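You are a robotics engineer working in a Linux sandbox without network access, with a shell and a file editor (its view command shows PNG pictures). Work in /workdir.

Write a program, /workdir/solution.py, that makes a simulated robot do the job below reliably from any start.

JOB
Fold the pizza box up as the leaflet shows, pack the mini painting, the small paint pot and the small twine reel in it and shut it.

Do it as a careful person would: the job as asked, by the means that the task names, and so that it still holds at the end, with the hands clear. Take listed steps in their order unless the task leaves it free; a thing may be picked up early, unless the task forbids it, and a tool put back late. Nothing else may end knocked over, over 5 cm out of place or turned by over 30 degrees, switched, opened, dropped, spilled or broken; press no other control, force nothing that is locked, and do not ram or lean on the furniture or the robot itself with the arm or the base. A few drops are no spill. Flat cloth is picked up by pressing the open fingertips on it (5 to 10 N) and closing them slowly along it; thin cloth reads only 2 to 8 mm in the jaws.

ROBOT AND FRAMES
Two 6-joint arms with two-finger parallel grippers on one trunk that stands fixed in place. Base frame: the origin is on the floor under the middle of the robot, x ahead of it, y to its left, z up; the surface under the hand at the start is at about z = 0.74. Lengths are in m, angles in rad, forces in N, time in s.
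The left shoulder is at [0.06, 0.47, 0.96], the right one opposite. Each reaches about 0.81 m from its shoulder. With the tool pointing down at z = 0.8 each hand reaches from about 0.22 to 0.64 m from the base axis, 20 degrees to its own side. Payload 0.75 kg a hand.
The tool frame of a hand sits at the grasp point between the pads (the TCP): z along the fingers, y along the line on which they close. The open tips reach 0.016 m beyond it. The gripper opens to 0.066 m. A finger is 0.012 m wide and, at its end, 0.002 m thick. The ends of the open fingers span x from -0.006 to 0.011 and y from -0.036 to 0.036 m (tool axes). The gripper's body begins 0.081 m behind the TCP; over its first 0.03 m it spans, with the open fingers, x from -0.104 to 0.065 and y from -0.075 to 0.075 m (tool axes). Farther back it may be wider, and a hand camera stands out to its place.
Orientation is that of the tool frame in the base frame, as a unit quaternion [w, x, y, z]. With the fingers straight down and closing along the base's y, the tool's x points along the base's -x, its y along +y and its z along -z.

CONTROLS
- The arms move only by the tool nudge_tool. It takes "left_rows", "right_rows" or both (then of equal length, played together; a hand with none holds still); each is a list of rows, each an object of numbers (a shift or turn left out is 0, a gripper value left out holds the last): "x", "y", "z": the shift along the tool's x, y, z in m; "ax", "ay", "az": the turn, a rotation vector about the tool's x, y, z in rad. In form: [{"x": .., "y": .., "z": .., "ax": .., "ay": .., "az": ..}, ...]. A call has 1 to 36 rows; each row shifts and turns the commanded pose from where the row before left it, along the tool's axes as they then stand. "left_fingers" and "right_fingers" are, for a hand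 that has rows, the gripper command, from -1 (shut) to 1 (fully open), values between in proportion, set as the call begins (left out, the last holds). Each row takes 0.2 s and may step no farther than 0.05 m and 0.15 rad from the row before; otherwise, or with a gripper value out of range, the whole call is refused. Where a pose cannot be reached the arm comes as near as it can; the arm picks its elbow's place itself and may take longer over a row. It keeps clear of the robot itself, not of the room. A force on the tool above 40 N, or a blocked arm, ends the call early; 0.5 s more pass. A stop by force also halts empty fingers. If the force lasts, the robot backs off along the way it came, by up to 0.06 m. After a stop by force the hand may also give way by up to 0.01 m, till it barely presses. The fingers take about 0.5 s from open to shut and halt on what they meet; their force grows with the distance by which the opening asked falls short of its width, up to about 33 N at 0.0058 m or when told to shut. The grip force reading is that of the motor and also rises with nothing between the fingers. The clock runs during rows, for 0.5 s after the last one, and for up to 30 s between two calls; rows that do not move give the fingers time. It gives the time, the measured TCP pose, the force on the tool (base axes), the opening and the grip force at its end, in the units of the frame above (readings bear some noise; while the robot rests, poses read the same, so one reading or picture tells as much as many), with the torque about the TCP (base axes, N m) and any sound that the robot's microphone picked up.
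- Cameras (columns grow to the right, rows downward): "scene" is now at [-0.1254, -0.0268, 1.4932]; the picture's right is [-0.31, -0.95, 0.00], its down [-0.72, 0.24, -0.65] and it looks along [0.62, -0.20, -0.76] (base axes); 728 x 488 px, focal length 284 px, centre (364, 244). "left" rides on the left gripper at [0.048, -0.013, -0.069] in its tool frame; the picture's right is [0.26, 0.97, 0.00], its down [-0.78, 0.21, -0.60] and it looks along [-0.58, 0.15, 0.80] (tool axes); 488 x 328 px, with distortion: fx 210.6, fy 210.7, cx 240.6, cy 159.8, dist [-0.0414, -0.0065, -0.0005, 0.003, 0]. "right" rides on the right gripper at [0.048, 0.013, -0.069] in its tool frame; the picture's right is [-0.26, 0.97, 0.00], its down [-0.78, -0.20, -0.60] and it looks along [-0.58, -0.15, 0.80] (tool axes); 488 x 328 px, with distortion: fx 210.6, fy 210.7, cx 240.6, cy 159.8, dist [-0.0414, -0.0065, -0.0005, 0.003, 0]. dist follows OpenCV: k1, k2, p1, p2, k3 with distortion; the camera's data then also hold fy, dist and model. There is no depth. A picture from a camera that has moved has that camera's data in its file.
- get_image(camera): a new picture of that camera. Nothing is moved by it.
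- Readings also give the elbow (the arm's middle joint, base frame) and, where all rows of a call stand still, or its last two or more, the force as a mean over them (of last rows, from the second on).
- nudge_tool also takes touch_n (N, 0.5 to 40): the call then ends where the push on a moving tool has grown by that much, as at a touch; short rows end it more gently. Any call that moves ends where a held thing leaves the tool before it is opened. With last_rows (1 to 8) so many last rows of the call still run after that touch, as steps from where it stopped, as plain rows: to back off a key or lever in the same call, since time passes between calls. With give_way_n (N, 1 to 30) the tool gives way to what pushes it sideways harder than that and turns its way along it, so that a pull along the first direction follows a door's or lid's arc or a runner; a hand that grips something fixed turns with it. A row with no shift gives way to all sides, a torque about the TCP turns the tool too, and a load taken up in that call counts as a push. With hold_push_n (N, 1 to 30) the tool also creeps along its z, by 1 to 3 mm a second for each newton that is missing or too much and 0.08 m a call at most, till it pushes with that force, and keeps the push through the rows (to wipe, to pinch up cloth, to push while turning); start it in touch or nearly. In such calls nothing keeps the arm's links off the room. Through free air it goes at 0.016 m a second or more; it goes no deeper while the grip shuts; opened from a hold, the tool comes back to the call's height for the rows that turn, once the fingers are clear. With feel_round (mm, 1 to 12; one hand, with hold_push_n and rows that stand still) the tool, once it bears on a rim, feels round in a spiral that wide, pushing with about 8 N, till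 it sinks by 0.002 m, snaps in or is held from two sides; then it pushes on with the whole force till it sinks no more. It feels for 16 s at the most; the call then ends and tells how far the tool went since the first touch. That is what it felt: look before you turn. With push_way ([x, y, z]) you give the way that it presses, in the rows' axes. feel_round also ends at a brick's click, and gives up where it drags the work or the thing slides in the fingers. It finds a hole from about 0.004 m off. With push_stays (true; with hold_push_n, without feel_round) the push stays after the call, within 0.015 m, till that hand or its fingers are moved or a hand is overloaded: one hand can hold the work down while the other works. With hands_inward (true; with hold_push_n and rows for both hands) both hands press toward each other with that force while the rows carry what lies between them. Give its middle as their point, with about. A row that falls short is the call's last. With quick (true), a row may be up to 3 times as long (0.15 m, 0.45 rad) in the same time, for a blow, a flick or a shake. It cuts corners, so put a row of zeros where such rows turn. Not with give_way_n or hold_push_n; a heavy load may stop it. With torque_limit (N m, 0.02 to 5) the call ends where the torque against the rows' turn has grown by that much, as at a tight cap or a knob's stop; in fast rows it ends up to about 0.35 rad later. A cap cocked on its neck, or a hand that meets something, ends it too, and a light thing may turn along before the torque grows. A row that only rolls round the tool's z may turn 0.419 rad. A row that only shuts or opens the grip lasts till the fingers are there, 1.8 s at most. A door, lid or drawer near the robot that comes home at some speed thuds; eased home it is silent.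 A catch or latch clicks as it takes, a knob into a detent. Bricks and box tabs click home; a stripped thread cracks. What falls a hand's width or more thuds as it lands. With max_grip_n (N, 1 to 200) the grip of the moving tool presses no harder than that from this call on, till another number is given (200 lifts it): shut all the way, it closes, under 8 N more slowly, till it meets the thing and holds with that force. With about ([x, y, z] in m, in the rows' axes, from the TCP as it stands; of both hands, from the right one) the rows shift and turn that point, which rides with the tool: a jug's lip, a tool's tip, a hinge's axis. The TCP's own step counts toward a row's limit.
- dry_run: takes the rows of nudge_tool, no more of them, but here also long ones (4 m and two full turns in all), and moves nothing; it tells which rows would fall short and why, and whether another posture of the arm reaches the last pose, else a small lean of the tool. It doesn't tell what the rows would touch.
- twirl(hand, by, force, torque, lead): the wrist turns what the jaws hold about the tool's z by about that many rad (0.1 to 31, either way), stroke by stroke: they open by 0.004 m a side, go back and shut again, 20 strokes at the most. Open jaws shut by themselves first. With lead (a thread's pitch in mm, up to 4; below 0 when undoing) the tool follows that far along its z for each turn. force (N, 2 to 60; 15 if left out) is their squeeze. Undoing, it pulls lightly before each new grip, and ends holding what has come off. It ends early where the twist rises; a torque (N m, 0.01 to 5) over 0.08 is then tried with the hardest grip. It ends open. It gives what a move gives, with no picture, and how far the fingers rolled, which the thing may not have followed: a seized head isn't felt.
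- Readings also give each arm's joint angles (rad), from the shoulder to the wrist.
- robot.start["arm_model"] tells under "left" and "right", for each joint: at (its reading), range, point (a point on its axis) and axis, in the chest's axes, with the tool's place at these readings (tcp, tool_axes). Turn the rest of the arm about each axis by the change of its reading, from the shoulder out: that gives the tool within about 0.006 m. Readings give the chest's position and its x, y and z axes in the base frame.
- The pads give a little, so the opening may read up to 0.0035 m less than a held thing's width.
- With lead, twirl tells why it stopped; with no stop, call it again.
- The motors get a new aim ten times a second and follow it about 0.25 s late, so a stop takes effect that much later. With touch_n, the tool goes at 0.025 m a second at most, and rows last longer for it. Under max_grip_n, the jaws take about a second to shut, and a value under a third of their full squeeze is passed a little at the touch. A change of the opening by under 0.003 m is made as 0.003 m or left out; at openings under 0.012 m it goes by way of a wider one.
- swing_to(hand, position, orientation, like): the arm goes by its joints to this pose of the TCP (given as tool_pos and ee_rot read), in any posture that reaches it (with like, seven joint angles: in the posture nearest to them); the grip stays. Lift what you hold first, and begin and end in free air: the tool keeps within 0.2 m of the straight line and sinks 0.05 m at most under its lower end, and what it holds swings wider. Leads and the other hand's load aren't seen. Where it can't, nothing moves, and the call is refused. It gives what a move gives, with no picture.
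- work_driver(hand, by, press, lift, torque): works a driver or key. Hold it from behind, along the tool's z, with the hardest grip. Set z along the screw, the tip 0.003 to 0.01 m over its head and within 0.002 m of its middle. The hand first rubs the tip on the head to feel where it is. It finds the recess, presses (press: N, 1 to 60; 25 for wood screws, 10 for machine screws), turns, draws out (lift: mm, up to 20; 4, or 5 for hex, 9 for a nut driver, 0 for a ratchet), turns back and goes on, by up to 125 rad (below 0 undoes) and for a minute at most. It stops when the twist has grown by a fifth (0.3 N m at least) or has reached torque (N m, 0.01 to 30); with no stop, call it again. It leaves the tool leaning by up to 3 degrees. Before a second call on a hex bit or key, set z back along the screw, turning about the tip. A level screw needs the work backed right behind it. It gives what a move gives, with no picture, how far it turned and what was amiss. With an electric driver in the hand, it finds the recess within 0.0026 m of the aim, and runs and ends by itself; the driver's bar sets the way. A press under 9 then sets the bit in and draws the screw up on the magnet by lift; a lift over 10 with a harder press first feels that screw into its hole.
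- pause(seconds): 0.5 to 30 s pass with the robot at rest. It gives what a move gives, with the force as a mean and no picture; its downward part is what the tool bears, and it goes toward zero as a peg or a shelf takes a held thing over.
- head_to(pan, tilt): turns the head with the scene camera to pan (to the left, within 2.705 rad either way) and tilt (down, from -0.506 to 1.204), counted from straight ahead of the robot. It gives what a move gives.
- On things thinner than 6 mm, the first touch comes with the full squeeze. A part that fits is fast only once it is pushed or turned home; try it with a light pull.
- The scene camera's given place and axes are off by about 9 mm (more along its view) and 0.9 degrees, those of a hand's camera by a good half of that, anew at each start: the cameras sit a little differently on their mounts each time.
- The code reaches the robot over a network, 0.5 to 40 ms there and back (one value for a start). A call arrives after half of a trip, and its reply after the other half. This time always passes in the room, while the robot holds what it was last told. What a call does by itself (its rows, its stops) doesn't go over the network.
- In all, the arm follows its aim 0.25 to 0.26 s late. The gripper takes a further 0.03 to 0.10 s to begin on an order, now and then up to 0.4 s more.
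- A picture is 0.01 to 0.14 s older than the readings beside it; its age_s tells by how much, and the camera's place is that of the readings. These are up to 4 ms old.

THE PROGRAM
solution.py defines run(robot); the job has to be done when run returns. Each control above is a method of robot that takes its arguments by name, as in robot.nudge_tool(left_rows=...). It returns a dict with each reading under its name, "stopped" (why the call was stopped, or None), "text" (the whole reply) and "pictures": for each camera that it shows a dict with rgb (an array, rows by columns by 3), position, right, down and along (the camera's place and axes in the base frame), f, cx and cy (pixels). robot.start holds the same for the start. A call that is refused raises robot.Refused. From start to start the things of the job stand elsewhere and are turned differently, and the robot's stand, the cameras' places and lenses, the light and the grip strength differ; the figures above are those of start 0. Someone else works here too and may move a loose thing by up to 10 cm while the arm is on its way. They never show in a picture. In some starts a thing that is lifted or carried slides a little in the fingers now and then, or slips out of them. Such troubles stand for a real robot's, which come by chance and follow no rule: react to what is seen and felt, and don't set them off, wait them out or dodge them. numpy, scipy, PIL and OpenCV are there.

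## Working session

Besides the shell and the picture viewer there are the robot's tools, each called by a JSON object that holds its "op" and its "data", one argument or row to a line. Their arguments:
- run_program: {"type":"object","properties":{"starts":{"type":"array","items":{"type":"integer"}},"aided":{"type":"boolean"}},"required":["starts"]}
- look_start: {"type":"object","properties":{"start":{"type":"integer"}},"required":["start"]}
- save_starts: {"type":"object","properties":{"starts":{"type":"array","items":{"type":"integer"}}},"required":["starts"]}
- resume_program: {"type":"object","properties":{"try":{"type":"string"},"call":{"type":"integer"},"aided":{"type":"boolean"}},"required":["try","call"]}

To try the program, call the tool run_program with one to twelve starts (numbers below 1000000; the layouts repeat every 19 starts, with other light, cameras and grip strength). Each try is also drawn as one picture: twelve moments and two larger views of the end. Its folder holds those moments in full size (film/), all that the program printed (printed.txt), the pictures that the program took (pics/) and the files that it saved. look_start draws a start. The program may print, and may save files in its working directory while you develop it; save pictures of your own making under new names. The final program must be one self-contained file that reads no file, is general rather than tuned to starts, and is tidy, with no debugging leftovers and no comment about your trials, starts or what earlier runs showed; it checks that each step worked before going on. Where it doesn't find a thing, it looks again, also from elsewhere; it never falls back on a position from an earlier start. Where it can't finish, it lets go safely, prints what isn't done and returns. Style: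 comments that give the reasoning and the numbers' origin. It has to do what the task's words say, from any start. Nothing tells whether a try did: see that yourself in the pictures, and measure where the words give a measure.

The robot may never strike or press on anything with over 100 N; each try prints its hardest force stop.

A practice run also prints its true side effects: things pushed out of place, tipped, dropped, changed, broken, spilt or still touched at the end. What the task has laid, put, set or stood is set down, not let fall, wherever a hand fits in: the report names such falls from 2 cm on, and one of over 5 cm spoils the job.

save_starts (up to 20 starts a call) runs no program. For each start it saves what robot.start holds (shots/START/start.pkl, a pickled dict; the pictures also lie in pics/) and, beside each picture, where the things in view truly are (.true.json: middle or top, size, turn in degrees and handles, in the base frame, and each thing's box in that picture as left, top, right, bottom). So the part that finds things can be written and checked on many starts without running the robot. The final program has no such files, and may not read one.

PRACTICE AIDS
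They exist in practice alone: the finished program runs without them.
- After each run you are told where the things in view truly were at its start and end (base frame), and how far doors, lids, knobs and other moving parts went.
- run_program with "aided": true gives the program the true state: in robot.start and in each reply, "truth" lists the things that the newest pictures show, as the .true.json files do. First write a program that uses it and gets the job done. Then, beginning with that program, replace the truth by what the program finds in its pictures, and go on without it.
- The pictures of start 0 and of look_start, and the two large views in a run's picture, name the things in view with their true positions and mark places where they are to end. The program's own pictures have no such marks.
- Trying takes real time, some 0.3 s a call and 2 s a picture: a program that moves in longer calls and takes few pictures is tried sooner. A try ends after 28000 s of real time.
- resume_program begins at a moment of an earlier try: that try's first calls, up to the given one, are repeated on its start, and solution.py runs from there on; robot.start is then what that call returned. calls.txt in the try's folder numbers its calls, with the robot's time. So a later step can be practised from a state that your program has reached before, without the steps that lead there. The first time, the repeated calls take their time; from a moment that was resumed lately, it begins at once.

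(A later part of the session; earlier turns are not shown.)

View /workdir/tmp/ends.png

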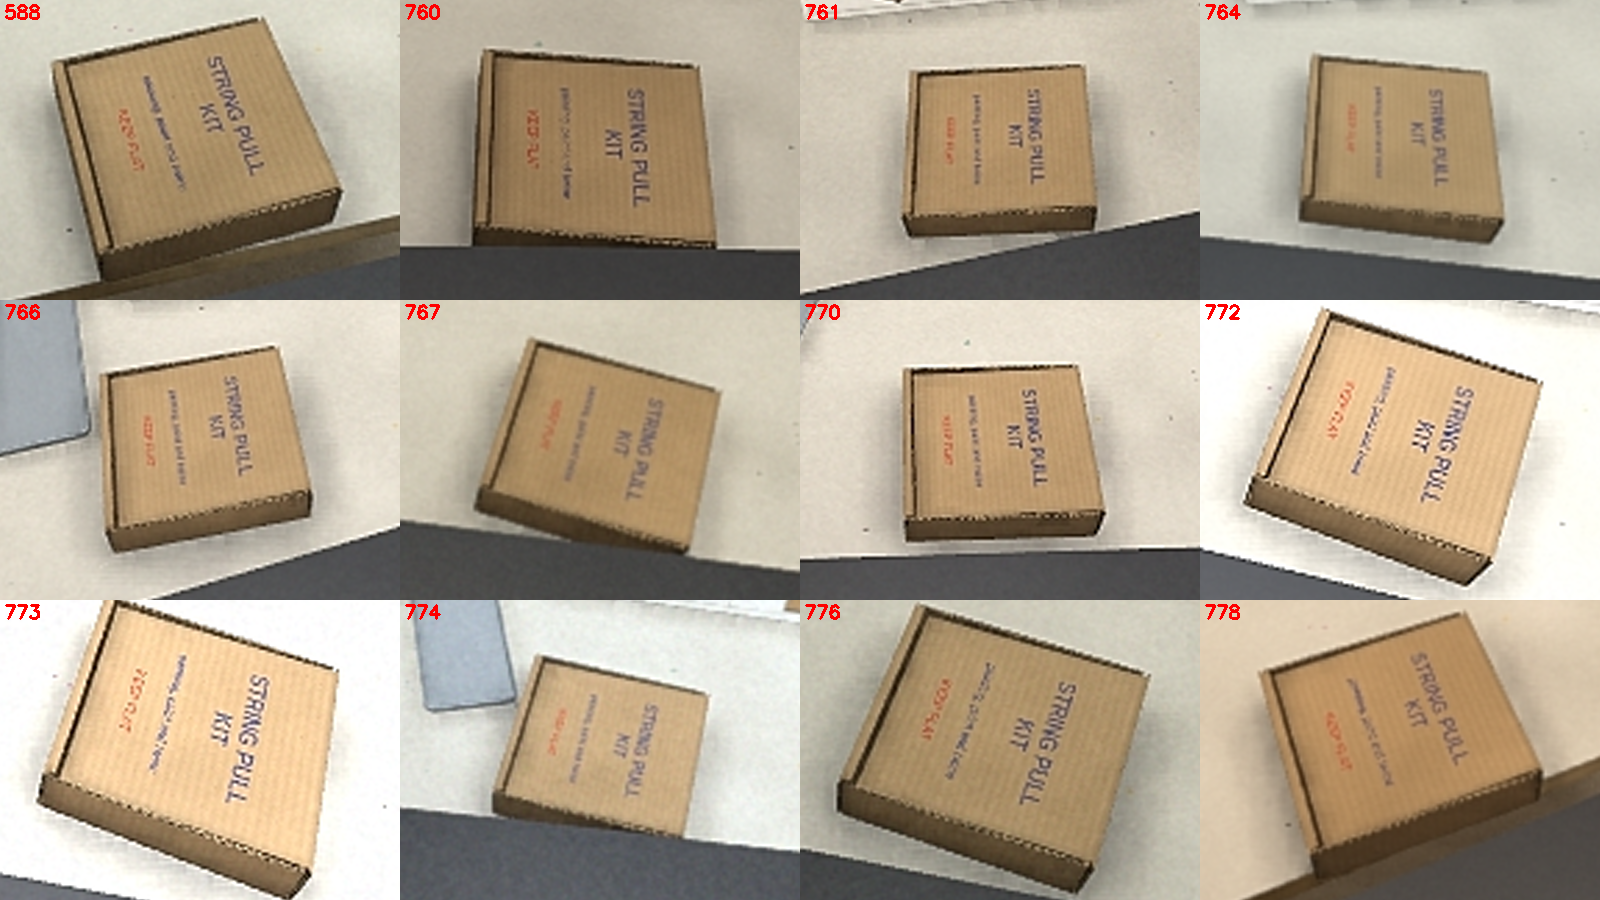

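View /workdir/runs/133_start774/film.png

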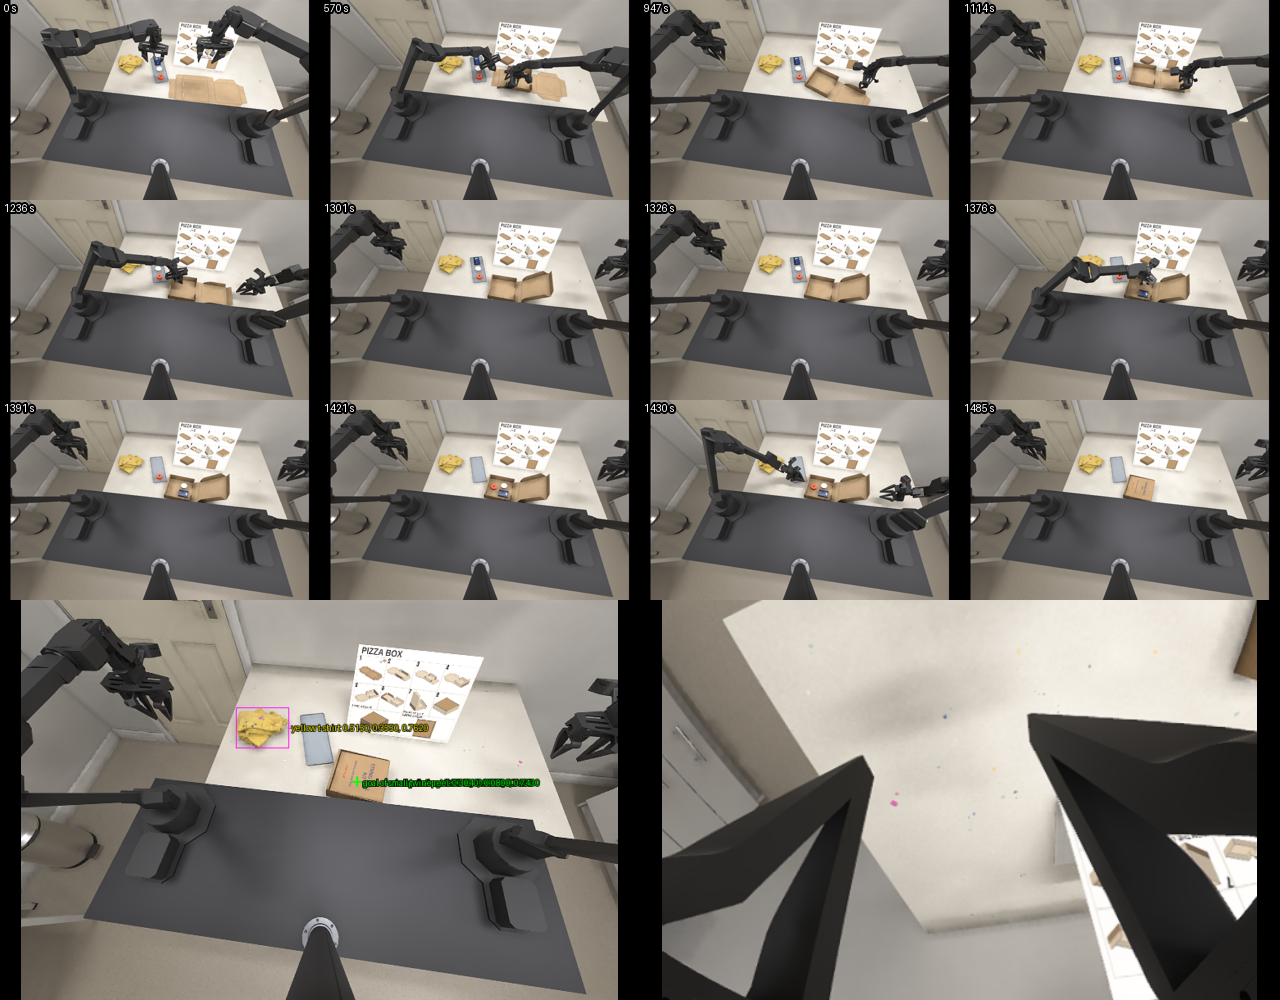

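{"op": "run_program", "data": {
  "starts": [952,953,955,958,959,961,965,967,41237,250110,733001,998877]
}}

```text
start 952: the program ran to its end; ended at 1341 s after 966 calls; force stops 7, the hardest at 42 N; side effects: none; picture: runs/134_start952/film.png
truly, at the start (base frame, m): pizza box middle [0.33, -0.053, 0.741], turned 157.0 degrees; mini painting middle [0.394, 0.238, 0.752], turned 107.0 degrees; pizza box inside top [0.33, -0.054, 0.743], turned 157.0 degrees; small paint pot middle [0.481, 0.264, 0.754], turned 107.0 degrees; small twine reel middle [0.555, 0.286, 0.754], turned 107.0 degrees; pizza box right side middle [0.223, -0.009, 0.741], turned to 0.0 degrees (shut 90.0, open 0.0); pizza box front wall middle [0.377, 0.059, 0.741], turned to -0.0 degrees (shut 90.0, open 0.0); pizza box right front ear middle [0.27, 0.104, 0.741], turned to -0.0 degrees (shut 90.0, open 0.0); pizza box wall top middle [0.387, 0.084, 0.741], turned to -0.0 degrees (shut 90.0, open 0.0); pizza box back wall middle [0.284, -0.164, 0.741], turned to -0.0 degrees (shut 90.0, open 0.0); pizza box right back ear middle [0.177, -0.12, 0.741], turned to 0.0 degrees (shut 90.0, open 0.0); pizza box inner wall middle [0.397, 0.109, 0.741], turned to 0.0 degrees (shut 90.0, open 0.0); pizza box left side middle [0.437, -0.097, 0.741], turned to 0.0 degrees (shut 90.0, open 0.0); pizza box left front ear middle [0.484, 0.016, 0.741], turned to -0.0 degrees (shut 90.0, open 0.0); pizza box left back ear middle [0.391, -0.208, 0.741], turned to 0.0 degrees (shut 90.0, open 0.0); kit tray middle [0.471, 0.261, 0.745], turned 107.0 degrees
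truly, at the end (base frame, m): pizza box middle [0.356, -0.09, 0.741], turned 178.0 degrees; mini painting middle [0.326, -0.121, 0.751], turned 176.0 degrees; pizza box inside top [0.356, -0.091, 0.743], turned 178.0 degrees; small paint pot middle [0.395, -0.117, 0.753], turned 60.0 degrees; small twine reel middle [0.365, -0.05, 0.753], turned -1.0 degrees; yellow t-shirt middle [0.515, 0.505, 0.762], its own corners (two of the hem, then the upper outer ends) [[0.566, 0.528, 0.743], [0.511, 0.499, 0.742], [0.483, 0.567, 0.741], [0.559, 0.39, 0.741]], the middle of its top edge [0.47, 0.47, 0.742], 22% lying open; kit tray middle [0.471, 0.261, 0.745], turned 107.0 degrees; pizza box back wall middle [0.353, -0.187, 0.766], turned to 87.7 degrees (shut 90.0, open 0.0); pizza box right back ear middle [0.288, -0.181, 0.766], turned to 89.5 degrees (shut 90.0, open 0.0)
truly, parts that move: pizza box right side turns from 90 (shut) to 0 (open) degrees: 0 at the start, 0 to 161.3 on the way, 89.9 at the end; pizza box front wall turns from 90 (shut) to 0 (open) degrees: -0 at the start, -1.3 to 91 on the way, 89.5 at the end; pizza box right front ear turns from 90 (shut) to 0 (open) degrees: -0 at the start, -74.2 to 165.4 on the way, 89.6 at the end; pizza box wall top turns from 90 (shut) to 0 (open) degrees: -0 at the start, -0.2 to 97.2 on the way, 81.8 at the end; pizza box back wall turns from 90 (shut) to 0 (open) degrees: -0 at the start, -0.5 to 90.6 on the way, 87.7 at the end; pizza box right back ear turns from 90 (shut) to 0 (open) degrees: 0 at the start, -74.6 to 172 on the way, 89.5 at the end; pizza box inner wall turns from 90 (shut) to 0 (open) degrees: 0 at the start, -0.1 to 109.7 on the way, 97.3 at the end; pizza box left side turns from 90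 (shut) to 0 (open) degrees: 0 at the start, 0 to 150.7 on the way, 89.6 at the end
Done after 90 s: finding the blank
Done after 190 s: the far side wall
Done after 402 s: the near side wall
Done after 458 s: the near back ear
Done after 493 s: the far back ear
Done after 553 s: the far front ear
Done after 610 s: the near front ear
Done after 658 s: the front wall
Done after 722 s: the inner wall
Done after 836 s: the far wing
Done after 981 s: the near wing
Done after 1046 s: the flap
Done after 1139 s: the back wall
Done after 1255 s: the packing
Done after 1341 s: shutting the lid
The box is folded, packed and shut.

start 953: the program ran to its end; ended at 1466 s after 1029 calls; force stops 5, the hardest at 41 N; side effects: none; picture: runs/134_start953/film.png
truly, at the start (base frame, m): pizza box middle [0.418, -0.153, 0.741], turned -171.0 degrees; mini painting middle [0.332, 0.159, 0.752], turned 97.0 degrees; pizza box inside top [0.418, -0.154, 0.743], turned -171.0 degrees; small paint pot middle [0.421, 0.169, 0.754], turned 97.0 degrees; small twine reel middle [0.499, 0.178, 0.754], turned 97.0 degrees; kit tray middle [0.411, 0.168, 0.745], turned 97.0 degrees; pizza box right side middle [0.304, -0.171, 0.741], turned to 0.0 degrees (shut 90.0, open 0.0); pizza box right front ear middle [0.285, -0.05, 0.741], turned to -0.0 degrees (shut 90.0, open 0.0); pizza box front wall middle [0.399, -0.033, 0.741], turned to -0.0 degrees (shut 90.0, open 0.0); pizza box wall top middle [0.395, -0.006, 0.741], turned to -0.0 degrees (shut 90.0, open 0.0); pizza box inner wall middle [0.391, 0.02, 0.741], turned to 0.0 degrees (shut 90.0, open 0.0); pizza box right back ear middle [0.322, -0.289, 0.741], turned to 0.0 degrees (shut 90.0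, open 0.0); pizza box back wall middle [0.437, -0.272, 0.741], turned to -0.0 degrees (shut 90.0, open 0.0); pizza box left side middle [0.532, -0.135, 0.741], turned to 0.0 degrees (shut 90.0, open 0.0); pizza box left front ear middle [0.513, -0.014, 0.741], turned to -0.0 degrees (shut 90.0, open 0.0); pizza box left back ear middle [0.551, -0.254, 0.741], turned to 0.0 degrees (shut 90.0, open 0.0)
truly, at the end (base frame, m): pizza box middle [0.347, -0.153, 0.741], turned 177.0 degrees; mini painting middle [0.314, -0.186, 0.751], turned 177.0 degrees; pizza box inside top [0.347, -0.154, 0.743], turned 177.0 degrees; small paint pot middle [0.382, -0.175, 0.753], turned 35.0 degrees; small twine reel middle [0.358, -0.106, 0.753], turned 80.0 degrees; yellow t-shirt middle [0.565, 0.405, 0.762], its own corners (two of the hem, then the upper outer ends) [[0.616, 0.428, 0.743], [0.561, 0.399, 0.742], [0.533, 0.467, 0.741], [0.609, 0.29, 0.741]], the middle of its top edge [0.52, 0.37, 0.742], 22% lying open; pizza box back wall middle [0.343, -0.25, 0.766], turned to 87.5 degrees (shut 90.0, open 0.0); pizza box right back ear middle [0.278, -0.243, 0.766], turned to 89.4 degrees (shut 90.0, open 0.0); pizza box left back ear middle [0.408, -0.249, 0.766], turned to 89.6 degrees (shut 90.0, open 0.0)
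truly, parts that move: pizza box right side turns from 90 (shut) to 0 (open) degrees: 0 at the start, 0 to 146.2 on the way, 89.6 at the end; pizza box right front ear turns from 90 (shut) to 0 (open) degrees: -0 at the start, -27.3 to 166.9 on the way, 89.6 at the end; pizza box front wall turns from 90 (shut) to 0 (open) degrees: -0 at the start, -0.1 to 91.6 on the way, 89.5 at the end; pizza box wall top turns from 90 (shut) to 0 (open) degrees: -0 at the start, -0.2 to 96.9 on the way, 79.6 at the end; pizza box inner wall turns from 90 (shut) to 0 (open) degrees: 0 at the start, 0 to 109.7 on the way, 99.4 at the end; pizza box right back ear turns from 90 (shut) to 0 (open) degrees: 0 at the start, -27.3 to 172 on the way, 89.4 at the end; pizza box back wall turns from 90 (shut) to 0 (open) degrees: -0 at the start, -0.9 to 90.5 on the way, 87.5 at the end; pizza box left side turns from 90 (shut) to 0 (open) degrees: 0 at the start, 0 to 148.2 on the way, 89.6 at the end
Done after 86 s: finding the blank
Done after 219 s: the far side wall
Done after 438 s: the near side wall
Done after 497 s: the near back ear
Done after 532 s: the far back ear
Done after 591 s: the far front ear
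Done after 648 s: the near front ear
Done after 702 s: the front wall
Done after 824 s: the inner wall
Done after 968 s: the far wing
Done after 1098 s: the near wing
Done after 1180 s: the flap
Done after 1271 s: the back wall
Done after 1379 s: the packing
Done after 1466 s: shutting the lid
The box is folded, packed and shut.

start 955: the program ran to its end; ended at 1478 s after 1043 calls; force stops 4, the hardest at 43 N; side effects: none; picture: runs/134_start955/film.png
truly, at the start (base frame, m): pizza box middle [0.293, -0.195, 0.741], turned 177.0 degrees; mini painting middle [0.38, 0.159, 0.752], turned 73.0 degrees; pizza box inside top [0.293, -0.196, 0.743], turned 177.0 degrees; small paint pot middle [0.466, 0.133, 0.754], turned 73.0 degrees; small twine reel middle [0.541, 0.111, 0.754], turned 73.0 degrees; pizza box front wall middle [0.299, -0.074, 0.741], turned to -0.0 degrees (shut 90.0, open 0.0); pizza box wall top middle [0.3, -0.047, 0.741], turned to -0.0 degrees (shut 90.0, open 0.0); pizza box left front ear middle [0.414, -0.078, 0.741], turned to -0.0 degrees (shut 90.0, open 0.0); pizza box inner wall middle [0.302, -0.02, 0.741], turned to 0.0 degrees (shut 90.0, open 0.0); pizza box left side middle [0.409, -0.2, 0.741], turned to 0.0 degrees (shut 90.0, open 0.0); kit tray middle [0.457, 0.136, 0.745], turned 73.0 degrees; pizza box right side middle [0.178, -0.189, 0.741], turned to 0.0 degrees (shut 90.0, open 0.0); box leaflet middle [0.58, -0.267, 0.873], turned -94.0 degrees; pizza box back wall middle [0.287, -0.315, 0.741], turned to -0.0 degrees (shut 90.0, open 0.0); pizza box left back ear middle [0.402, -0.32, 0.741], turned to 0.0 degrees (shut 90.0, open 0.0); pizza box right back ear middle [0.172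, -0.309, 0.741], turned to 0.0 degrees (shut 90.0, open 0.0)
truly, at the end (base frame, m): pizza box middle [0.306, -0.067, 0.741], turned -172.0 degrees; mini painting middle [0.282, -0.103, 0.751], turned 7.0 degrees; pizza box inside top [0.306, -0.068, 0.743], turned -172.0 degrees; small paint pot middle [0.346, -0.088, 0.753], turned 125.0 degrees; small twine reel middle [0.308, -0.019, 0.753], turned 34.0 degrees; yellow t-shirt middle [0.465, 0.405, 0.762], its own corners (two of the hem, then the upper outer ends) [[0.516, 0.428, 0.743], [0.461, 0.399, 0.742], [0.433, 0.467, 0.741], [0.509, 0.29, 0.741]], the middle of its top edge [0.42, 0.37, 0.742], 22% lying open
truly, parts that move: pizza box front wall turns from 90 (shut) to 0 (open) degrees: -0 at the start, -1.1 to 90.6 on the way, 89.5 at the end; pizza box wall top turns from 90 (shut) to 0 (open) degrees: -0 at the start, -0.2 to 97.2 on the way, 80.6 at the end; pizza box left front ear turns from 90 (shut) to 0 (open) degrees: -0 at the start, -28.6 to 166.5 on the way, 89.6 at the end; pizza box inner wall turns from 90 (shut) to 0 (open) degrees: 0 at the start, -0.1 to 110.1 on the way, 98.4 at the end; pizza box left side turns from 90 (shut) to 0 (open) degrees: 0 at the start, 0 to 148.4 on the way, 89.6 at the end; pizza box right side turns from 90 (shut) to 0 (open) degrees: 0 at the start, 0 to 154.1 on the way, 89.6 at the end; pizza box back wall turns from 90 (shut) to 0 (open) degrees: -0 at the start, -0.4 to 90.6 on the way, 88.3 at the end; pizza box left back ear turns from 90 (shut) to 0 (open) degrees: 0 at the start, -29 to 172 on the way, 90.4 at the end
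Done after 90 s: finding the blank
Done after 227 s: the far side wall
Done after 454 s: the near side wall
Done after 510 s: the near back ear
Done after 566 s: the far back ear
Done after 625 s: the far front ear
Done after 691 s: the near front ear
Done after 748 s: the front wall
Done after 812 s: the inner wall
Done after 926 s: the far wing
Done after 1109 s: the near wing
Done after 1214 s: the flap
Done after 1280 s: the back wall
Done after 1385 s: the packing
Done after 1478 s: shutting the lid
The box is folded, packed and shut.

start 958: the program ran to its end; ended at 1279 s after 908 calls; force stops 4, the hardest at 40 N; side effects: none; picture: runs/134_start958/film.png
truly, at the start (base frame, m): pizza box middle [0.309, -0.058, 0.741], turned 166.0 degrees; mini painting middle [0.554, 0.288, 0.752], turned -93.0 degrees; pizza box inside top [0.309, -0.059, 0.743], turned 166.0 degrees; small paint pot middle [0.464, 0.293, 0.754], turned -93.0 degrees; small twine reel middle [0.386, 0.297, 0.754], turned -93.0 degrees; pizza box front wall middle [0.339, 0.059, 0.741], turned to -0.0 degrees (shut 90.0, open 0.0); pizza box right side middle [0.197, -0.029, 0.741], turned to 0.0 degrees (shut 90.0, open 0.0); pizza box wall top middle [0.346, 0.086, 0.741], turned to -0.0 degrees (shut 90.0, open 0.0); pizza box right front ear middle [0.228, 0.09, 0.741], turned to -0.0 degrees (shut 90.0, open 0.0); pizza box inner wall middle [0.353, 0.112, 0.741], turned to 0.0 degrees (shut 90.0, open 0.0); kit tray middle [0.474, 0.292, 0.745], turned -93.0 degrees; pizza box left side middle [0.421, -0.087, 0.741], turned to 0.0 degrees (shut 90.0, open 0.0); pizza box left front ear middle [0.451, 0.032, 0.741], turned to -0.0 degrees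 (shut 90.0, open 0.0); pizza box back wall middle [0.279, -0.175, 0.741], turned to -0.0 degrees (shut 90.0, open 0.0); pizza box right back ear middle [0.167, -0.145, 0.741], turned to 0.0 degrees (shut 90.0, open 0.0); pizza box left back ear middle [0.391, -0.203, 0.741], turned to 0.0 degrees (shut 90.0, open 0.0)
truly, at the end (base frame, m): pizza box middle [0.336, -0.037, 0.741], turned 171.0 degrees; mini painting middle [0.298, -0.068, 0.751], turned 170.0 degrees; pizza box inside top [0.336, -0.039, 0.743], turned 171.0 degrees; small paint pot middle [0.368, -0.066, 0.753], turned 4.0 degrees; small twine reel middle [0.351, 0.009, 0.753], turned 18.0 degrees; yellow t-shirt middle [0.515, 0.505, 0.762], its own corners (two of the hem, then the upper outer ends) [[0.565, 0.529, 0.743], [0.511, 0.5, 0.742], [0.482, 0.567, 0.741], [0.559, 0.39, 0.741]], the middle of its top edge [0.469, 0.47, 0.742], 22% lying open; kit tray middle [0.474, 0.292, 0.745], turned -93.0 degrees
truly, parts that move: pizza box front wall turns from 90 (shut) to 0 (open) degrees: -0 at the start, -1.1 to 92.2 on the way, 89.5 at the end; pizza box right side turns from 90 (shut) to 0 (open) degrees: 0 at the start, 0 to 147.6 on the way, 89.6 at the end; pizza box wall top turns from 90 (shut) to 0 (open) degrees: -0 at the start, -0.2 to 97.1 on the way, 81.5 at the end; pizza box right front ear turns from 90 (shut) to 0 (open) degrees: -0 at the start, -29.6 to 166.2 on the way, 89.6 at the end; pizza box inner wall turns from 90 (shut) to 0 (open) degrees: 0 at the start, 0 to 109.5 on the way, 97.6 at the end; pizza box left side turns from 90 (shut) to 0 (open) degrees: 0 at the start, 0 to 157.3 on the way, 91.3 at the end; pizza box left front ear turns from 90 (shut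) to 0 (open) degrees: -0 at the start, -62.1 to 165.6 on the way, 89.6 at the end; pizza box back wall turns from 90 (shut) to 0 (open) degrees: -0 at the start, -0.5 to 90.6 on the way, 87.7 at the end
Done after 96 s: finding the blank
Done after 239 s: the far side wall
Done after 401 s: the near side wall
Done after 445 s: the near back ear
Done after 482 s: the far back ear
Done after 542 s: the far front ear
Done after 601 s: the near front ear
Done after 630 s: the front wall
Done after 694 s: the inner wall
Done after 818 s: the far wing
Done after 950 s: the near wing
Done after 1014 s: the flap
Done after 1109 s: the back wall
Done after 1217 s: the packing
Done after 1279 s: shutting the lid
The box is folded, packed and shut.

start 959: the program ran to its end; ended at 1403 s after 978 calls; force stops 3, the hardest at 40 N; side effects: none; picture: runs/134_start959/film.png
truly, at the start (base frame, m): pizza box middle [0.257, -0.064, 0.741], turned -174.0 degrees; mini painting middle [0.389, 0.245, 0.752], turned 104.0 degrees; pizza box inside top [0.257, -0.066, 0.743], turned -174.0 degrees; small paint pot middle [0.477, 0.267, 0.754], turned 104.0 degrees; small twine reel middle [0.552, 0.286, 0.754], turned 104.0 degrees; pizza box left side middle [0.372, -0.052, 0.741], turned to 0.0 degrees (shut 90.0, open 0.0); pizza box left front ear middle [0.358, 0.07, 0.741], turned to -0.0 degrees (shut 90.0, open 0.0); pizza box front wall middle [0.244, 0.056, 0.741], turned to -0.0 degrees (shut 90.0, open 0.0); pizza box left back ear middle [0.385, -0.171, 0.741], turned to 0.0 degrees (shut 90.0, open 0.0); pizza box wall top middle [0.241, 0.083, 0.741], turned to -0.0 degrees (shut 90.0, open 0.0); pizza box back wall middle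 [0.27, -0.184, 0.741], turned to -0.0 degrees (shut 90.0, open 0.0); pizza box inner wall middle [0.238, 0.11, 0.741], turned to 0.0 degrees (shut 90.0, open 0.0); box leaflet middle [0.621, -0.154, 0.873], turned -95.0 degrees; kit tray middle [0.467, 0.264, 0.745], turned 104.0 degrees; pizza box left lid wing middle [0.389, -0.291, 0.741], turned to 0.0 degrees (shut 90.0, open 0.0); pizza box lid middle [0.283, -0.299, 0.741], turned to 0.0 degrees (shut 90.0, open 0.0)
truly, at the end (base frame, m): pizza box middle [0.324, -0.051, 0.741], turned 172.0 degrees; mini painting middle [0.286, -0.083, 0.751], turned 173.0 degrees; pizza box inside top [0.324, -0.053, 0.743], turned 172.0 degrees; small paint pot middle [0.356, -0.086, 0.753], turned 24.0 degrees; small twine reel middle [0.337, -0.009, 0.753], turned 68.0 degrees; yellow t-shirt middle [0.465, 0.505, 0.762], its own corners (two of the hem, then the upper outer ends) [[0.515, 0.529, 0.743], [0.461, 0.499, 0.742], [0.432, 0.567, 0.741], [0.509, 0.39, 0.741]], the middle of its top edge [0.419, 0.47, 0.742], 22% lying open; kit tray middle [0.467, 0.264, 0.745], turned 104.0 degrees
truly, parts that move: pizza box left side turns from 90 (shut) to 0 (open) degrees: 0 at the start, 0 to 148.9 on the way, 89.6 at the end; pizza box left front ear turns from 90 (shut) to 0 (open) degrees: -0 at the start, -28.9 to 167.2 on the way, 89.6 at the end; pizza box front wall turns from 90 (shut) to 0 (open) degrees: -0 at the start, -0.1 to 91.7 on the way, 89.5 at the end; pizza box left back ear turns from 90 (shut) to 0 (open) degrees: 0 at the start, -29.3 to 172 on the way, 89.7 at the end; pizza box wall top turns from 90 (shut) to 0 (open) degrees: -0 at the start, -0.2 to 97.2 on the way, 82.2 at the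 end; pizza box back wall turns from 90 (shut) to 0 (open) degrees: -0 at the start, -0.2 to 90.6 on the way, 87.5 at the end; pizza box inner wall turns from 90 (shut) to 0 (open) degrees: 0 at the start, -0.1 to 108.2 on the way, 97 at the end; pizza box left lid wing turns from 90 (shut) to 0 (open) degrees: 0 at the start, 0 to 163 on the way, 92.8 at the end
Done after 97 s: finding the blank
Done after 258 s: the far side wall
Done after 442 s: the near side wall
Done after 486 s: the near back ear
Done after 552 s: the far back ear
Done after 612 s: the far front ear
Done after 670 s: the near front ear
Done after 720 s: the front wall
Done after 850 s: the inner wall
Done after 968 s: the far wing
Done after 1084 s: the near wing
Done after 1132 s: the flap
Done after 1227 s: the back wall
Done after 1338 s: the packing
Done after 1403 s: shutting the lid
The box is folded, packed and shut.

start 961: the program ran to its end; ended at 1424 s after 978 calls; force stops 7, the hardest at 40 N; side effects: none; picture: runs/134_start961/film.png
truly, at the start (base frame, m): pizza box middle [0.383, -0.257, 0.741], turned -153.0 degrees; mini painting middle [0.508, 0.11, 0.752], turned -86.0 degrees; pizza box inside top [0.384, -0.258, 0.743], turned -153.0 degrees; small paint pot middle [0.418, 0.103, 0.754], turned -86.0 degrees; small twine reel middle [0.34, 0.097, 0.754], turned -86.0 degrees; pizza box back wall middle [0.437, -0.365, 0.741], turned to -0.0 degrees (shut 90.0, open 0.0); pizza box right back ear middle [0.333, -0.416, 0.741], turned to 0.0 degrees (shut 90.0, open 0.0); pizza box left back ear middle [0.54, -0.312, 0.741], turned to 0.0 degrees (shut 90.0, open 0.0); pizza box right side middle [0.28, -0.308, 0.741], turned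 to 0.0 degrees (shut 90.0, open 0.0); pizza box left side middle [0.486, -0.205, 0.741], turned to 0.0 degrees (shut 90.0, open 0.0); kit tray middle [0.428, 0.104, 0.745], turned -86.0 degrees; pizza box inner wall middle [0.305, -0.1, 0.741], turned to 0.0 degrees (shut 90.0, open 0.0); pizza box lid middle [0.489, -0.468, 0.741], turned to 0.0 degrees (shut 90.0, open 0.0); pizza box wall top middle [0.317, -0.124, 0.741], turned to -0.0 degrees (shut 90.0, open 0.0); pizza box front wall middle [0.329, -0.148, 0.741], turned to -0.0 degrees (shut 90.0, open 0.0); pizza box right lid wing middle [0.395, -0.518, 0.741], turned to 0.0 degrees (shut 90.0, open 0.0)
truly, at the end (base frame, m): pizza box middle [0.297, -0.075, 0.741], turned -170.0 degrees; mini painting middle [0.274, -0.115, 0.751], turned -171.0 degrees; pizza box inside top [0.297, -0.077, 0.743], turned -170.0 degrees; small paint pot middle [0.339, -0.096, 0.753], turned 12.0 degrees; small twine reel middle [0.298, -0.031, 0.753], turned 105.0 degrees; yellow t-shirt middle [0.565, 0.405, 0.762], its own corners (two of the hem, then the upper outer ends) [[0.616, 0.428, 0.743], [0.561, 0.399, 0.742], [0.533, 0.467, 0.741], [0.609, 0.29, 0.741]], the middle of its top edge [0.52, 0.37, 0.742], 22% lying open
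truly, parts that move: pizza box back wall turns from 90 (shut) to 0 (open) degrees: -0 at the start, -0.4 to 90.6 on the way, 88.4 at the end; pizza box right back ear turns from 90 (shut) to 0 (open) degrees: 0 at the start, -32.6 to 172 on the way, 90.2 at the end; pizza box left back ear turns from 90 (shut) to 0 (open) degrees: 0 at the start, -31.5 to 172 on the way, 90.6 at the end; pizza box right side turns from 90 (shut) to 0 (open) degrees: 0 at the start, 0 to 148.7 on the way, 89.5 at the end; pizza box left side turns from 90 (shut) to 0 (open) degrees: 0 at the start, 0 to 149.3 on the way, 89.5 at the end; pizza box inner wall turns from 90 (shut) to 0 (open) degrees: 0 at the start, 0 to 109.2 on the way, 96.8 at the end; pizza box lid turns from 90 (shut) to 0 (open) degrees: 0 at the start, -1.7 to 93.6 on the way, 93.6 at the end; pizza box wall top turns from 90 (shut) to 0 (open) degrees: -0 at the start, -0.2 to 97.3 on the way, 82.2 at the end
Done after 75 s: finding the blank
Done after 215 s: the far side wall
Done after 396 s: the near side wall
Done after 456 s: the near back ear
Done after 493 s: the far back ear
Done after 555 s: the far front ear
Done after 613 s: the near front ear
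Done after 666 s: the front wall
Done after 736 s: the inner wall
Done after 880 s: the far wing
Done after 996 s: the near wing
Done after 1078 s: the flap
Done after 1193 s: the back wall
Done after 1329 s: the packing
Done after 1424 s: shutting the lid
The box is folded, packed and shut.

start 965: the program ran to its end; ended at 1367 s after 975 calls; force stops 7, the hardest at 40 N; side effects: none; picture: runs/134_start965/film.png
truly, at the start (base frame, m): pizza box middle [0.299, -0.081, 0.741], turned -169.0 degrees; mini painting middle [0.3, 0.265, 0.752], turned 92.0 degrees; pizza box inside top [0.299, -0.083, 0.743], turned -169.0 degrees; small paint pot middle [0.39, 0.268, 0.754], turned 92.0 degrees; small twine reel middle [0.468, 0.27, 0.754], turned 92.0 degrees; pizza box front wall middle [0.276, 0.037, 0.741], turned to -0.0 degrees (shut 90.0, open 0.0); pizza box right side middle [0.185, -0.103, 0.741], turned to 0.0 degrees (shut 90.0, open 0.0); pizza box wall top middle [0.271, 0.064, 0.741], turned to -0.0 degrees (shut 90.0, open 0.0); pizza box left side middle [0.412, -0.059, 0.741], turned to 0.0 degrees (shut 90.0, open 0.0); pizza box inner wall middle [0.265, 0.091, 0.741], turned to 0.0 degrees (shut 90.0, open 0.0); pizza box back wall middle [0.321, -0.2, 0.741], turned to -0.0 degrees (shut 90.0, open 0.0); pizza box left front ear middle [0.389, 0.061, 0.741], turned to -0.0 degrees (shut 90.0, open 0.0); kit tray middle [0.38, 0.267, 0.745], turned 92.0 degrees; pizza box right back ear middle [0.208, -0.221, 0.741], turned to 0.0 degrees (shut 90.0, open 0.0); pizza box left back ear middle [0.435, -0.177, 0.741], turned to 0.0 degrees (shut 90.0, open 0.0); box leaflet middle [0.583, -0.112, 0.873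], turned -89.0 degrees
truly, at the end (base frame, m): pizza box middle [0.336, -0.062, 0.741], turned 175.0 degrees; mini painting middle [0.3, -0.097, 0.751], turned 174.0 degrees; pizza box inside top [0.336, -0.063, 0.743], turned 175.0 degrees; small paint pot middle [0.374, -0.093, 0.753], turned 11.0 degrees; small twine reel middle [0.349, -0.017, 0.753], turned -20.0 degrees; yellow t-shirt middle [0.465, 0.505, 0.762], its own corners (two of the hem, then the upper outer ends) [[0.515, 0.529, 0.743], [0.461, 0.499, 0.742], [0.432, 0.567, 0.741], [0.509, 0.39, 0.741]], the middle of its top edge [0.419, 0.47, 0.742], 22% lying open; kit tray middle [0.38, 0.267, 0.745], turned 92.0 degrees
truly, parts that move: pizza box front wall turns from 90 (shut) to 0 (open) degrees: -0 at the start, -0 to 91.4 on the way, 89.4 at the end; pizza box right side turns from 90 (shut) to 0 (open) degrees: 0 at the start, 0 to 146.7 on the way, 89.6 at the end; pizza box wall top turns from 90 (shut) to 0 (open) degrees: -0 at the start, -0.2 to 97.1 on the way, 84.9 at the end; pizza box left side turns from 90 (shut) to 0 (open) degrees: 0 at the start, 0 to 147.8 on the way, 89.6 at the end; pizza box inner wall turns from 90 (shut) to 0 (open) degrees: 0 at the start, -0.1 to 109 on the way, 94.2 at the end; pizza box back wall turns from 90 (shut) to 0 (open) degrees: -0 at the start, -0.5 to 90.6 on the way, 87.8 at the end; pizza box left front ear turns from 90 (shut) to 0 (open) degrees: -0 at the start, -26.4 to 167.4 on the way, 89.6 at the end; pizza box right back ear turns from 90 (shut) to 0 (open) degrees: 0 at the start, -27.9 to 172 on the way, 90.1 at the end
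Done after 98 s: finding the blank
Done after 278 s: the far side wall
Done after 477 s: the near side wall
Done after 532 s: the near back ear
Done after 596 s: the far back ear
Done after 655 s: the far front ear
Done after 711 s: the near front ear
Done after 759 s: the front wall
Done after 824 s: the inner wall
Done after 940 s: the far wing
Done after 1052 s: the near wing
Done after 1097 s: the flap
Done after 1190 s: the back wall
Done after 1300 s: the packing
Done after 1367 s: shutting the lid
The box is folded, packed and shut.

start 967: the program ran to its end; ended at 1288 s after 913 calls; force stops 2, the hardest at 44 N; side effects: none; picture: runs/134_start967/film.png
truly, at the start (base frame, m): pizza box middle [0.311, -0.056, 0.741], turned 167.0 degrees; mini painting middle [0.482, 0.257, 0.752], turned -97.0 degrees; pizza box inside top [0.311, -0.058, 0.743], turned 167.0 degrees; small paint pot middle [0.393, 0.267, 0.754], turned -97.0 degrees; small twine reel middle [0.315, 0.277, 0.754], turned -97.0 degrees; pizza box right side middle [0.198, -0.031, 0.741], turned to 0.0 degrees (shut 90.0, open 0.0); pizza box back wall middle [0.284, -0.174, 0.741], turned to -0.0 degrees (shut 90.0, open 0.0); pizza box front wall middle [0.338, 0.062, 0.741], turned to -0.0 degrees (shut 90.0, open 0.0); kit tray middle [0.403, 0.266, 0.745], turned -97.0 degrees; pizza box right back ear middle [0.172, -0.148, 0.741], turned to 0.0 degrees (shut 90.0, open 0.0); pizza box left side middle [0.424, -0.082, 0.741], turned to 0.0 degrees (shut 90.0, open 0.0); pizza box right front ear middle [0.225, 0.089, 0.741], turned to -0.0 degrees (shut 90.0, open 0.0); pizza box wall top middle [0.344, 0.088, 0.741], turned to -0.0 degrees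 (shut 90.0, open 0.0); pizza box inner wall middle [0.349, 0.115, 0.741], turned to 0.0 degrees (shut 90.0, open 0.0); pizza box left back ear middle [0.397, -0.199, 0.741], turned to 0.0 degrees (shut 90.0, open 0.0); pizza box left front ear middle [0.451, 0.038, 0.741], turned to -0.0 degrees (shut 90.0, open 0.0)
truly, at the end (base frame, m): pizza box middle [0.328, -0.056, 0.741], turned 171.0 degrees; mini painting middle [0.293, -0.084, 0.751], turned 167.0 degrees; pizza box inside top [0.328, -0.057, 0.743], turned 171.0 degrees; small paint pot middle [0.358, -0.083, 0.753], turned 16.0 degrees; small twine reel middle [0.342, -0.011, 0.753], turned 30.0 degrees; yellow t-shirt middle [0.515, 0.505, 0.762], its own corners (two of the hem, then the upper outer ends) [[0.565, 0.529, 0.743], [0.511, 0.5, 0.742], [0.482, 0.567, 0.741], [0.559, 0.39, 0.741]], the middle of its top edge [0.469, 0.47, 0.742], 22% lying open; kit tray middle [0.403, 0.266, 0.745], turned -97.0 degrees
truly, parts that move: pizza box right side turns from 90 (shut) to 0 (open) degrees: 0 at the start, 0 to 162.6 on the way, 90.1 at the end; pizza box back wall turns from 90 (shut) to 0 (open) degrees: -0 at the start, -0.3 to 90.6 on the way, 88.2 at the end; pizza box front wall turns from 90 (shut) to 0 (open) degrees: -0 at the start, -1.3 to 90.7 on the way, 89.5 at the end; pizza box right back ear turns from 90 (shut) to 0 (open) degrees: 0 at the start, -78.6 to 172 on the way, 89.6 at the end; pizza box left side turns from 90 (shut) to 0 (open) degrees: 0 at the start, 0 to 147.1 on the way, 89.5 at the end; pizza box right front ear turns from 90 (shut) to 0 (open) degrees: -0 at the start, -78.2 to 165.6 on the way, 89.6 at the end; pizza box wall top turns from 90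 (shut) to 0 (open) degrees: -0 at the start, -0.2 to 97.3 on the way, 81.5 at the end; pizza box inner wall turns from 90 (shut) to 0 (open) degrees: 0 at the start, 0 to 109.8 on the way, 97.6 at the end
Done after 88 s: finding the blank
Done after 205 s: the far side wall
Done after 368 s: the near side wall
Done after 459 s: the near back ear
Done after 493 s: the far back ear
Done after 552 s: the far front ear
Done after 617 s: the near front ear
Done after 645 s: the front wall
Done after 715 s: the inner wall
Done after 827 s: the far wing
Done after 942 s: the near wing
Done after 1014 s: the flap
Done after 1114 s: the back wall
Done after 1224 s: the packing
Done after 1288 s: shutting the lid
The box is folded, packed and shut.

start 41237: the program ran to its end; ended at 1240 s after 874 calls; force stops 6, the hardest at 40 N; side effects: none; picture: runs/134_start41237/film.png
truly, at the start (base frame, m): pizza box middle [0.327, -0.166, 0.741], turned 173.0 degrees; mini painting middle [0.442, 0.168, 0.752], turned -75.0 degrees; pizza box inside top [0.327, -0.167, 0.743], turned 173.0 degrees; small paint pot middle [0.355, 0.145, 0.754], turned -75.0 degrees; small twine reel middle [0.28, 0.125, 0.754], turned -75.0 degrees; kit tray middle [0.365, 0.148, 0.745], turned -75.0 degrees; pizza box inner wall middle [0.349, 0.008, 0.741], turned to 0.0 degrees (shut 90.0, open 0.0); pizza box wall top middle [0.346, -0.019, 0.741], turned to -0.0 degrees (shut 90.0, open 0.0); pizza box right front ear middle [0.228, -0.03, 0.741], turned to -0.0 degrees (shut 90.0, open 0.0); pizza box right side middle [0.212, -0.151, 0.741], turned to 0.0 degrees (shut 90.0, open 0.0); pizza box front wall middle [0.342, -0.046, 0.741], turned to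 -0.0 degrees (shut 90.0, open 0.0); pizza box left front ear middle [0.457, -0.059, 0.741], turned to -0.0 degrees (shut 90.0, open 0.0); pizza box left side middle [0.442, -0.18, 0.741], turned to 0.0 degrees (shut 90.0, open 0.0); pizza box right back ear middle [0.197, -0.27, 0.741], turned to 0.0 degrees (shut 90.0, open 0.0); pizza box back wall middle [0.312, -0.285, 0.741], turned to -0.0 degrees (shut 90.0, open 0.0); pizza box left back ear middle [0.427, -0.299, 0.741], turned to 0.0 degrees (shut 90.0, open 0.0)
truly, at the end (base frame, m): pizza box middle [0.321, -0.167, 0.741], turned 168.0 degrees; mini painting middle [0.281, -0.194, 0.751], turned 168.0 degrees; pizza box inside top [0.321, -0.169, 0.743], turned 168.0 degrees; small paint pot middle [0.351, -0.2, 0.753], turned 19.0 degrees; small twine reel middle [0.338, -0.118, 0.753], turned -42.0 degrees; yellow t-shirt middle [0.515, 0.405, 0.762], its own corners (two of the hem, then the upper outer ends) [[0.566, 0.428, 0.743], [0.511, 0.399, 0.742], [0.483, 0.467, 0.741], [0.559, 0.29, 0.741]], the middle of its top edge [0.47, 0.37, 0.742], 22% lying open; pizza box back wall middle [0.301, -0.263, 0.766], turned to 87.5 degrees (shut 90.0, open 0.0); pizza box left back ear middle [0.365, -0.272, 0.766], turned to 89.6 degrees (shut 90.0, open 0.0); pizza box right back ear middle [0.238, -0.245, 0.766], turned to 89.7 degrees (shut 90.0, open 0.0)
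truly, parts that move: pizza box inner wall turns from 90 (shut) to 0 (open) degrees: 0 at the start, 0 to 110.5 on the way, 97.1 at the end; pizza box wall top turns from 90 (shut) to 0 (open) degrees: -0 at the start, -0.2 to 96.8 on the way, 82 at the end; pizza box right front ear turns from 90 (shut) to 0 (open) degrees: -0 at the start, -23.9 to 165.9 on the way, 89.6 at the end; pizza box right side turns from 90 (shut) to 0 (open) degrees: 0 at the start, 0 to 144.8 on the way, 89.6 at the end; pizza box front wall turns from 90 (shut) to 0 (open) degrees: -0 at the start, -0.5 to 90.7 on the way, 89.5 at the end; pizza box left front ear turns from 90 (shut) to 0 (open) degrees: -0 at the start, -31.2 to 165.6 on the way, 89.6 at the end; pizza box left side turns from 90 (shut) to 0 (open) degrees: 0 at the start, 0 to 149.5 on the way, 89.6 at the end; pizza box right back ear turns from 90 (shut) to 0 (open) degrees: 0 at the start, -23.8 to 172 on the way, 89.7 at the end
Done after 100 s: finding the blank
Done after 194 s: the far side wall
Done after 367 s: the near side wall
Done after 425 s: the near back ear
Done after 460 s: the far back ear
Done after 520 s: the far front ear
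Done after 578 s: the near front ear
Done after 606 s: the front wall
Done after 675 s: the inner wall
Done after 791 s: the far wing
Done after 905 s: the near wing
Done after 950 s: the flap
Done after 1044 s: the back wall
Done after 1152 s: the packing
Done after 1240 s: shutting the lid
The box is folded, packed and shut.

start 250110: the program ran to its end; ended at 1302 s after 891 calls; force stops 4, the hardest at 40 N; side effects: none; picture: runs/134_start250110/film.png
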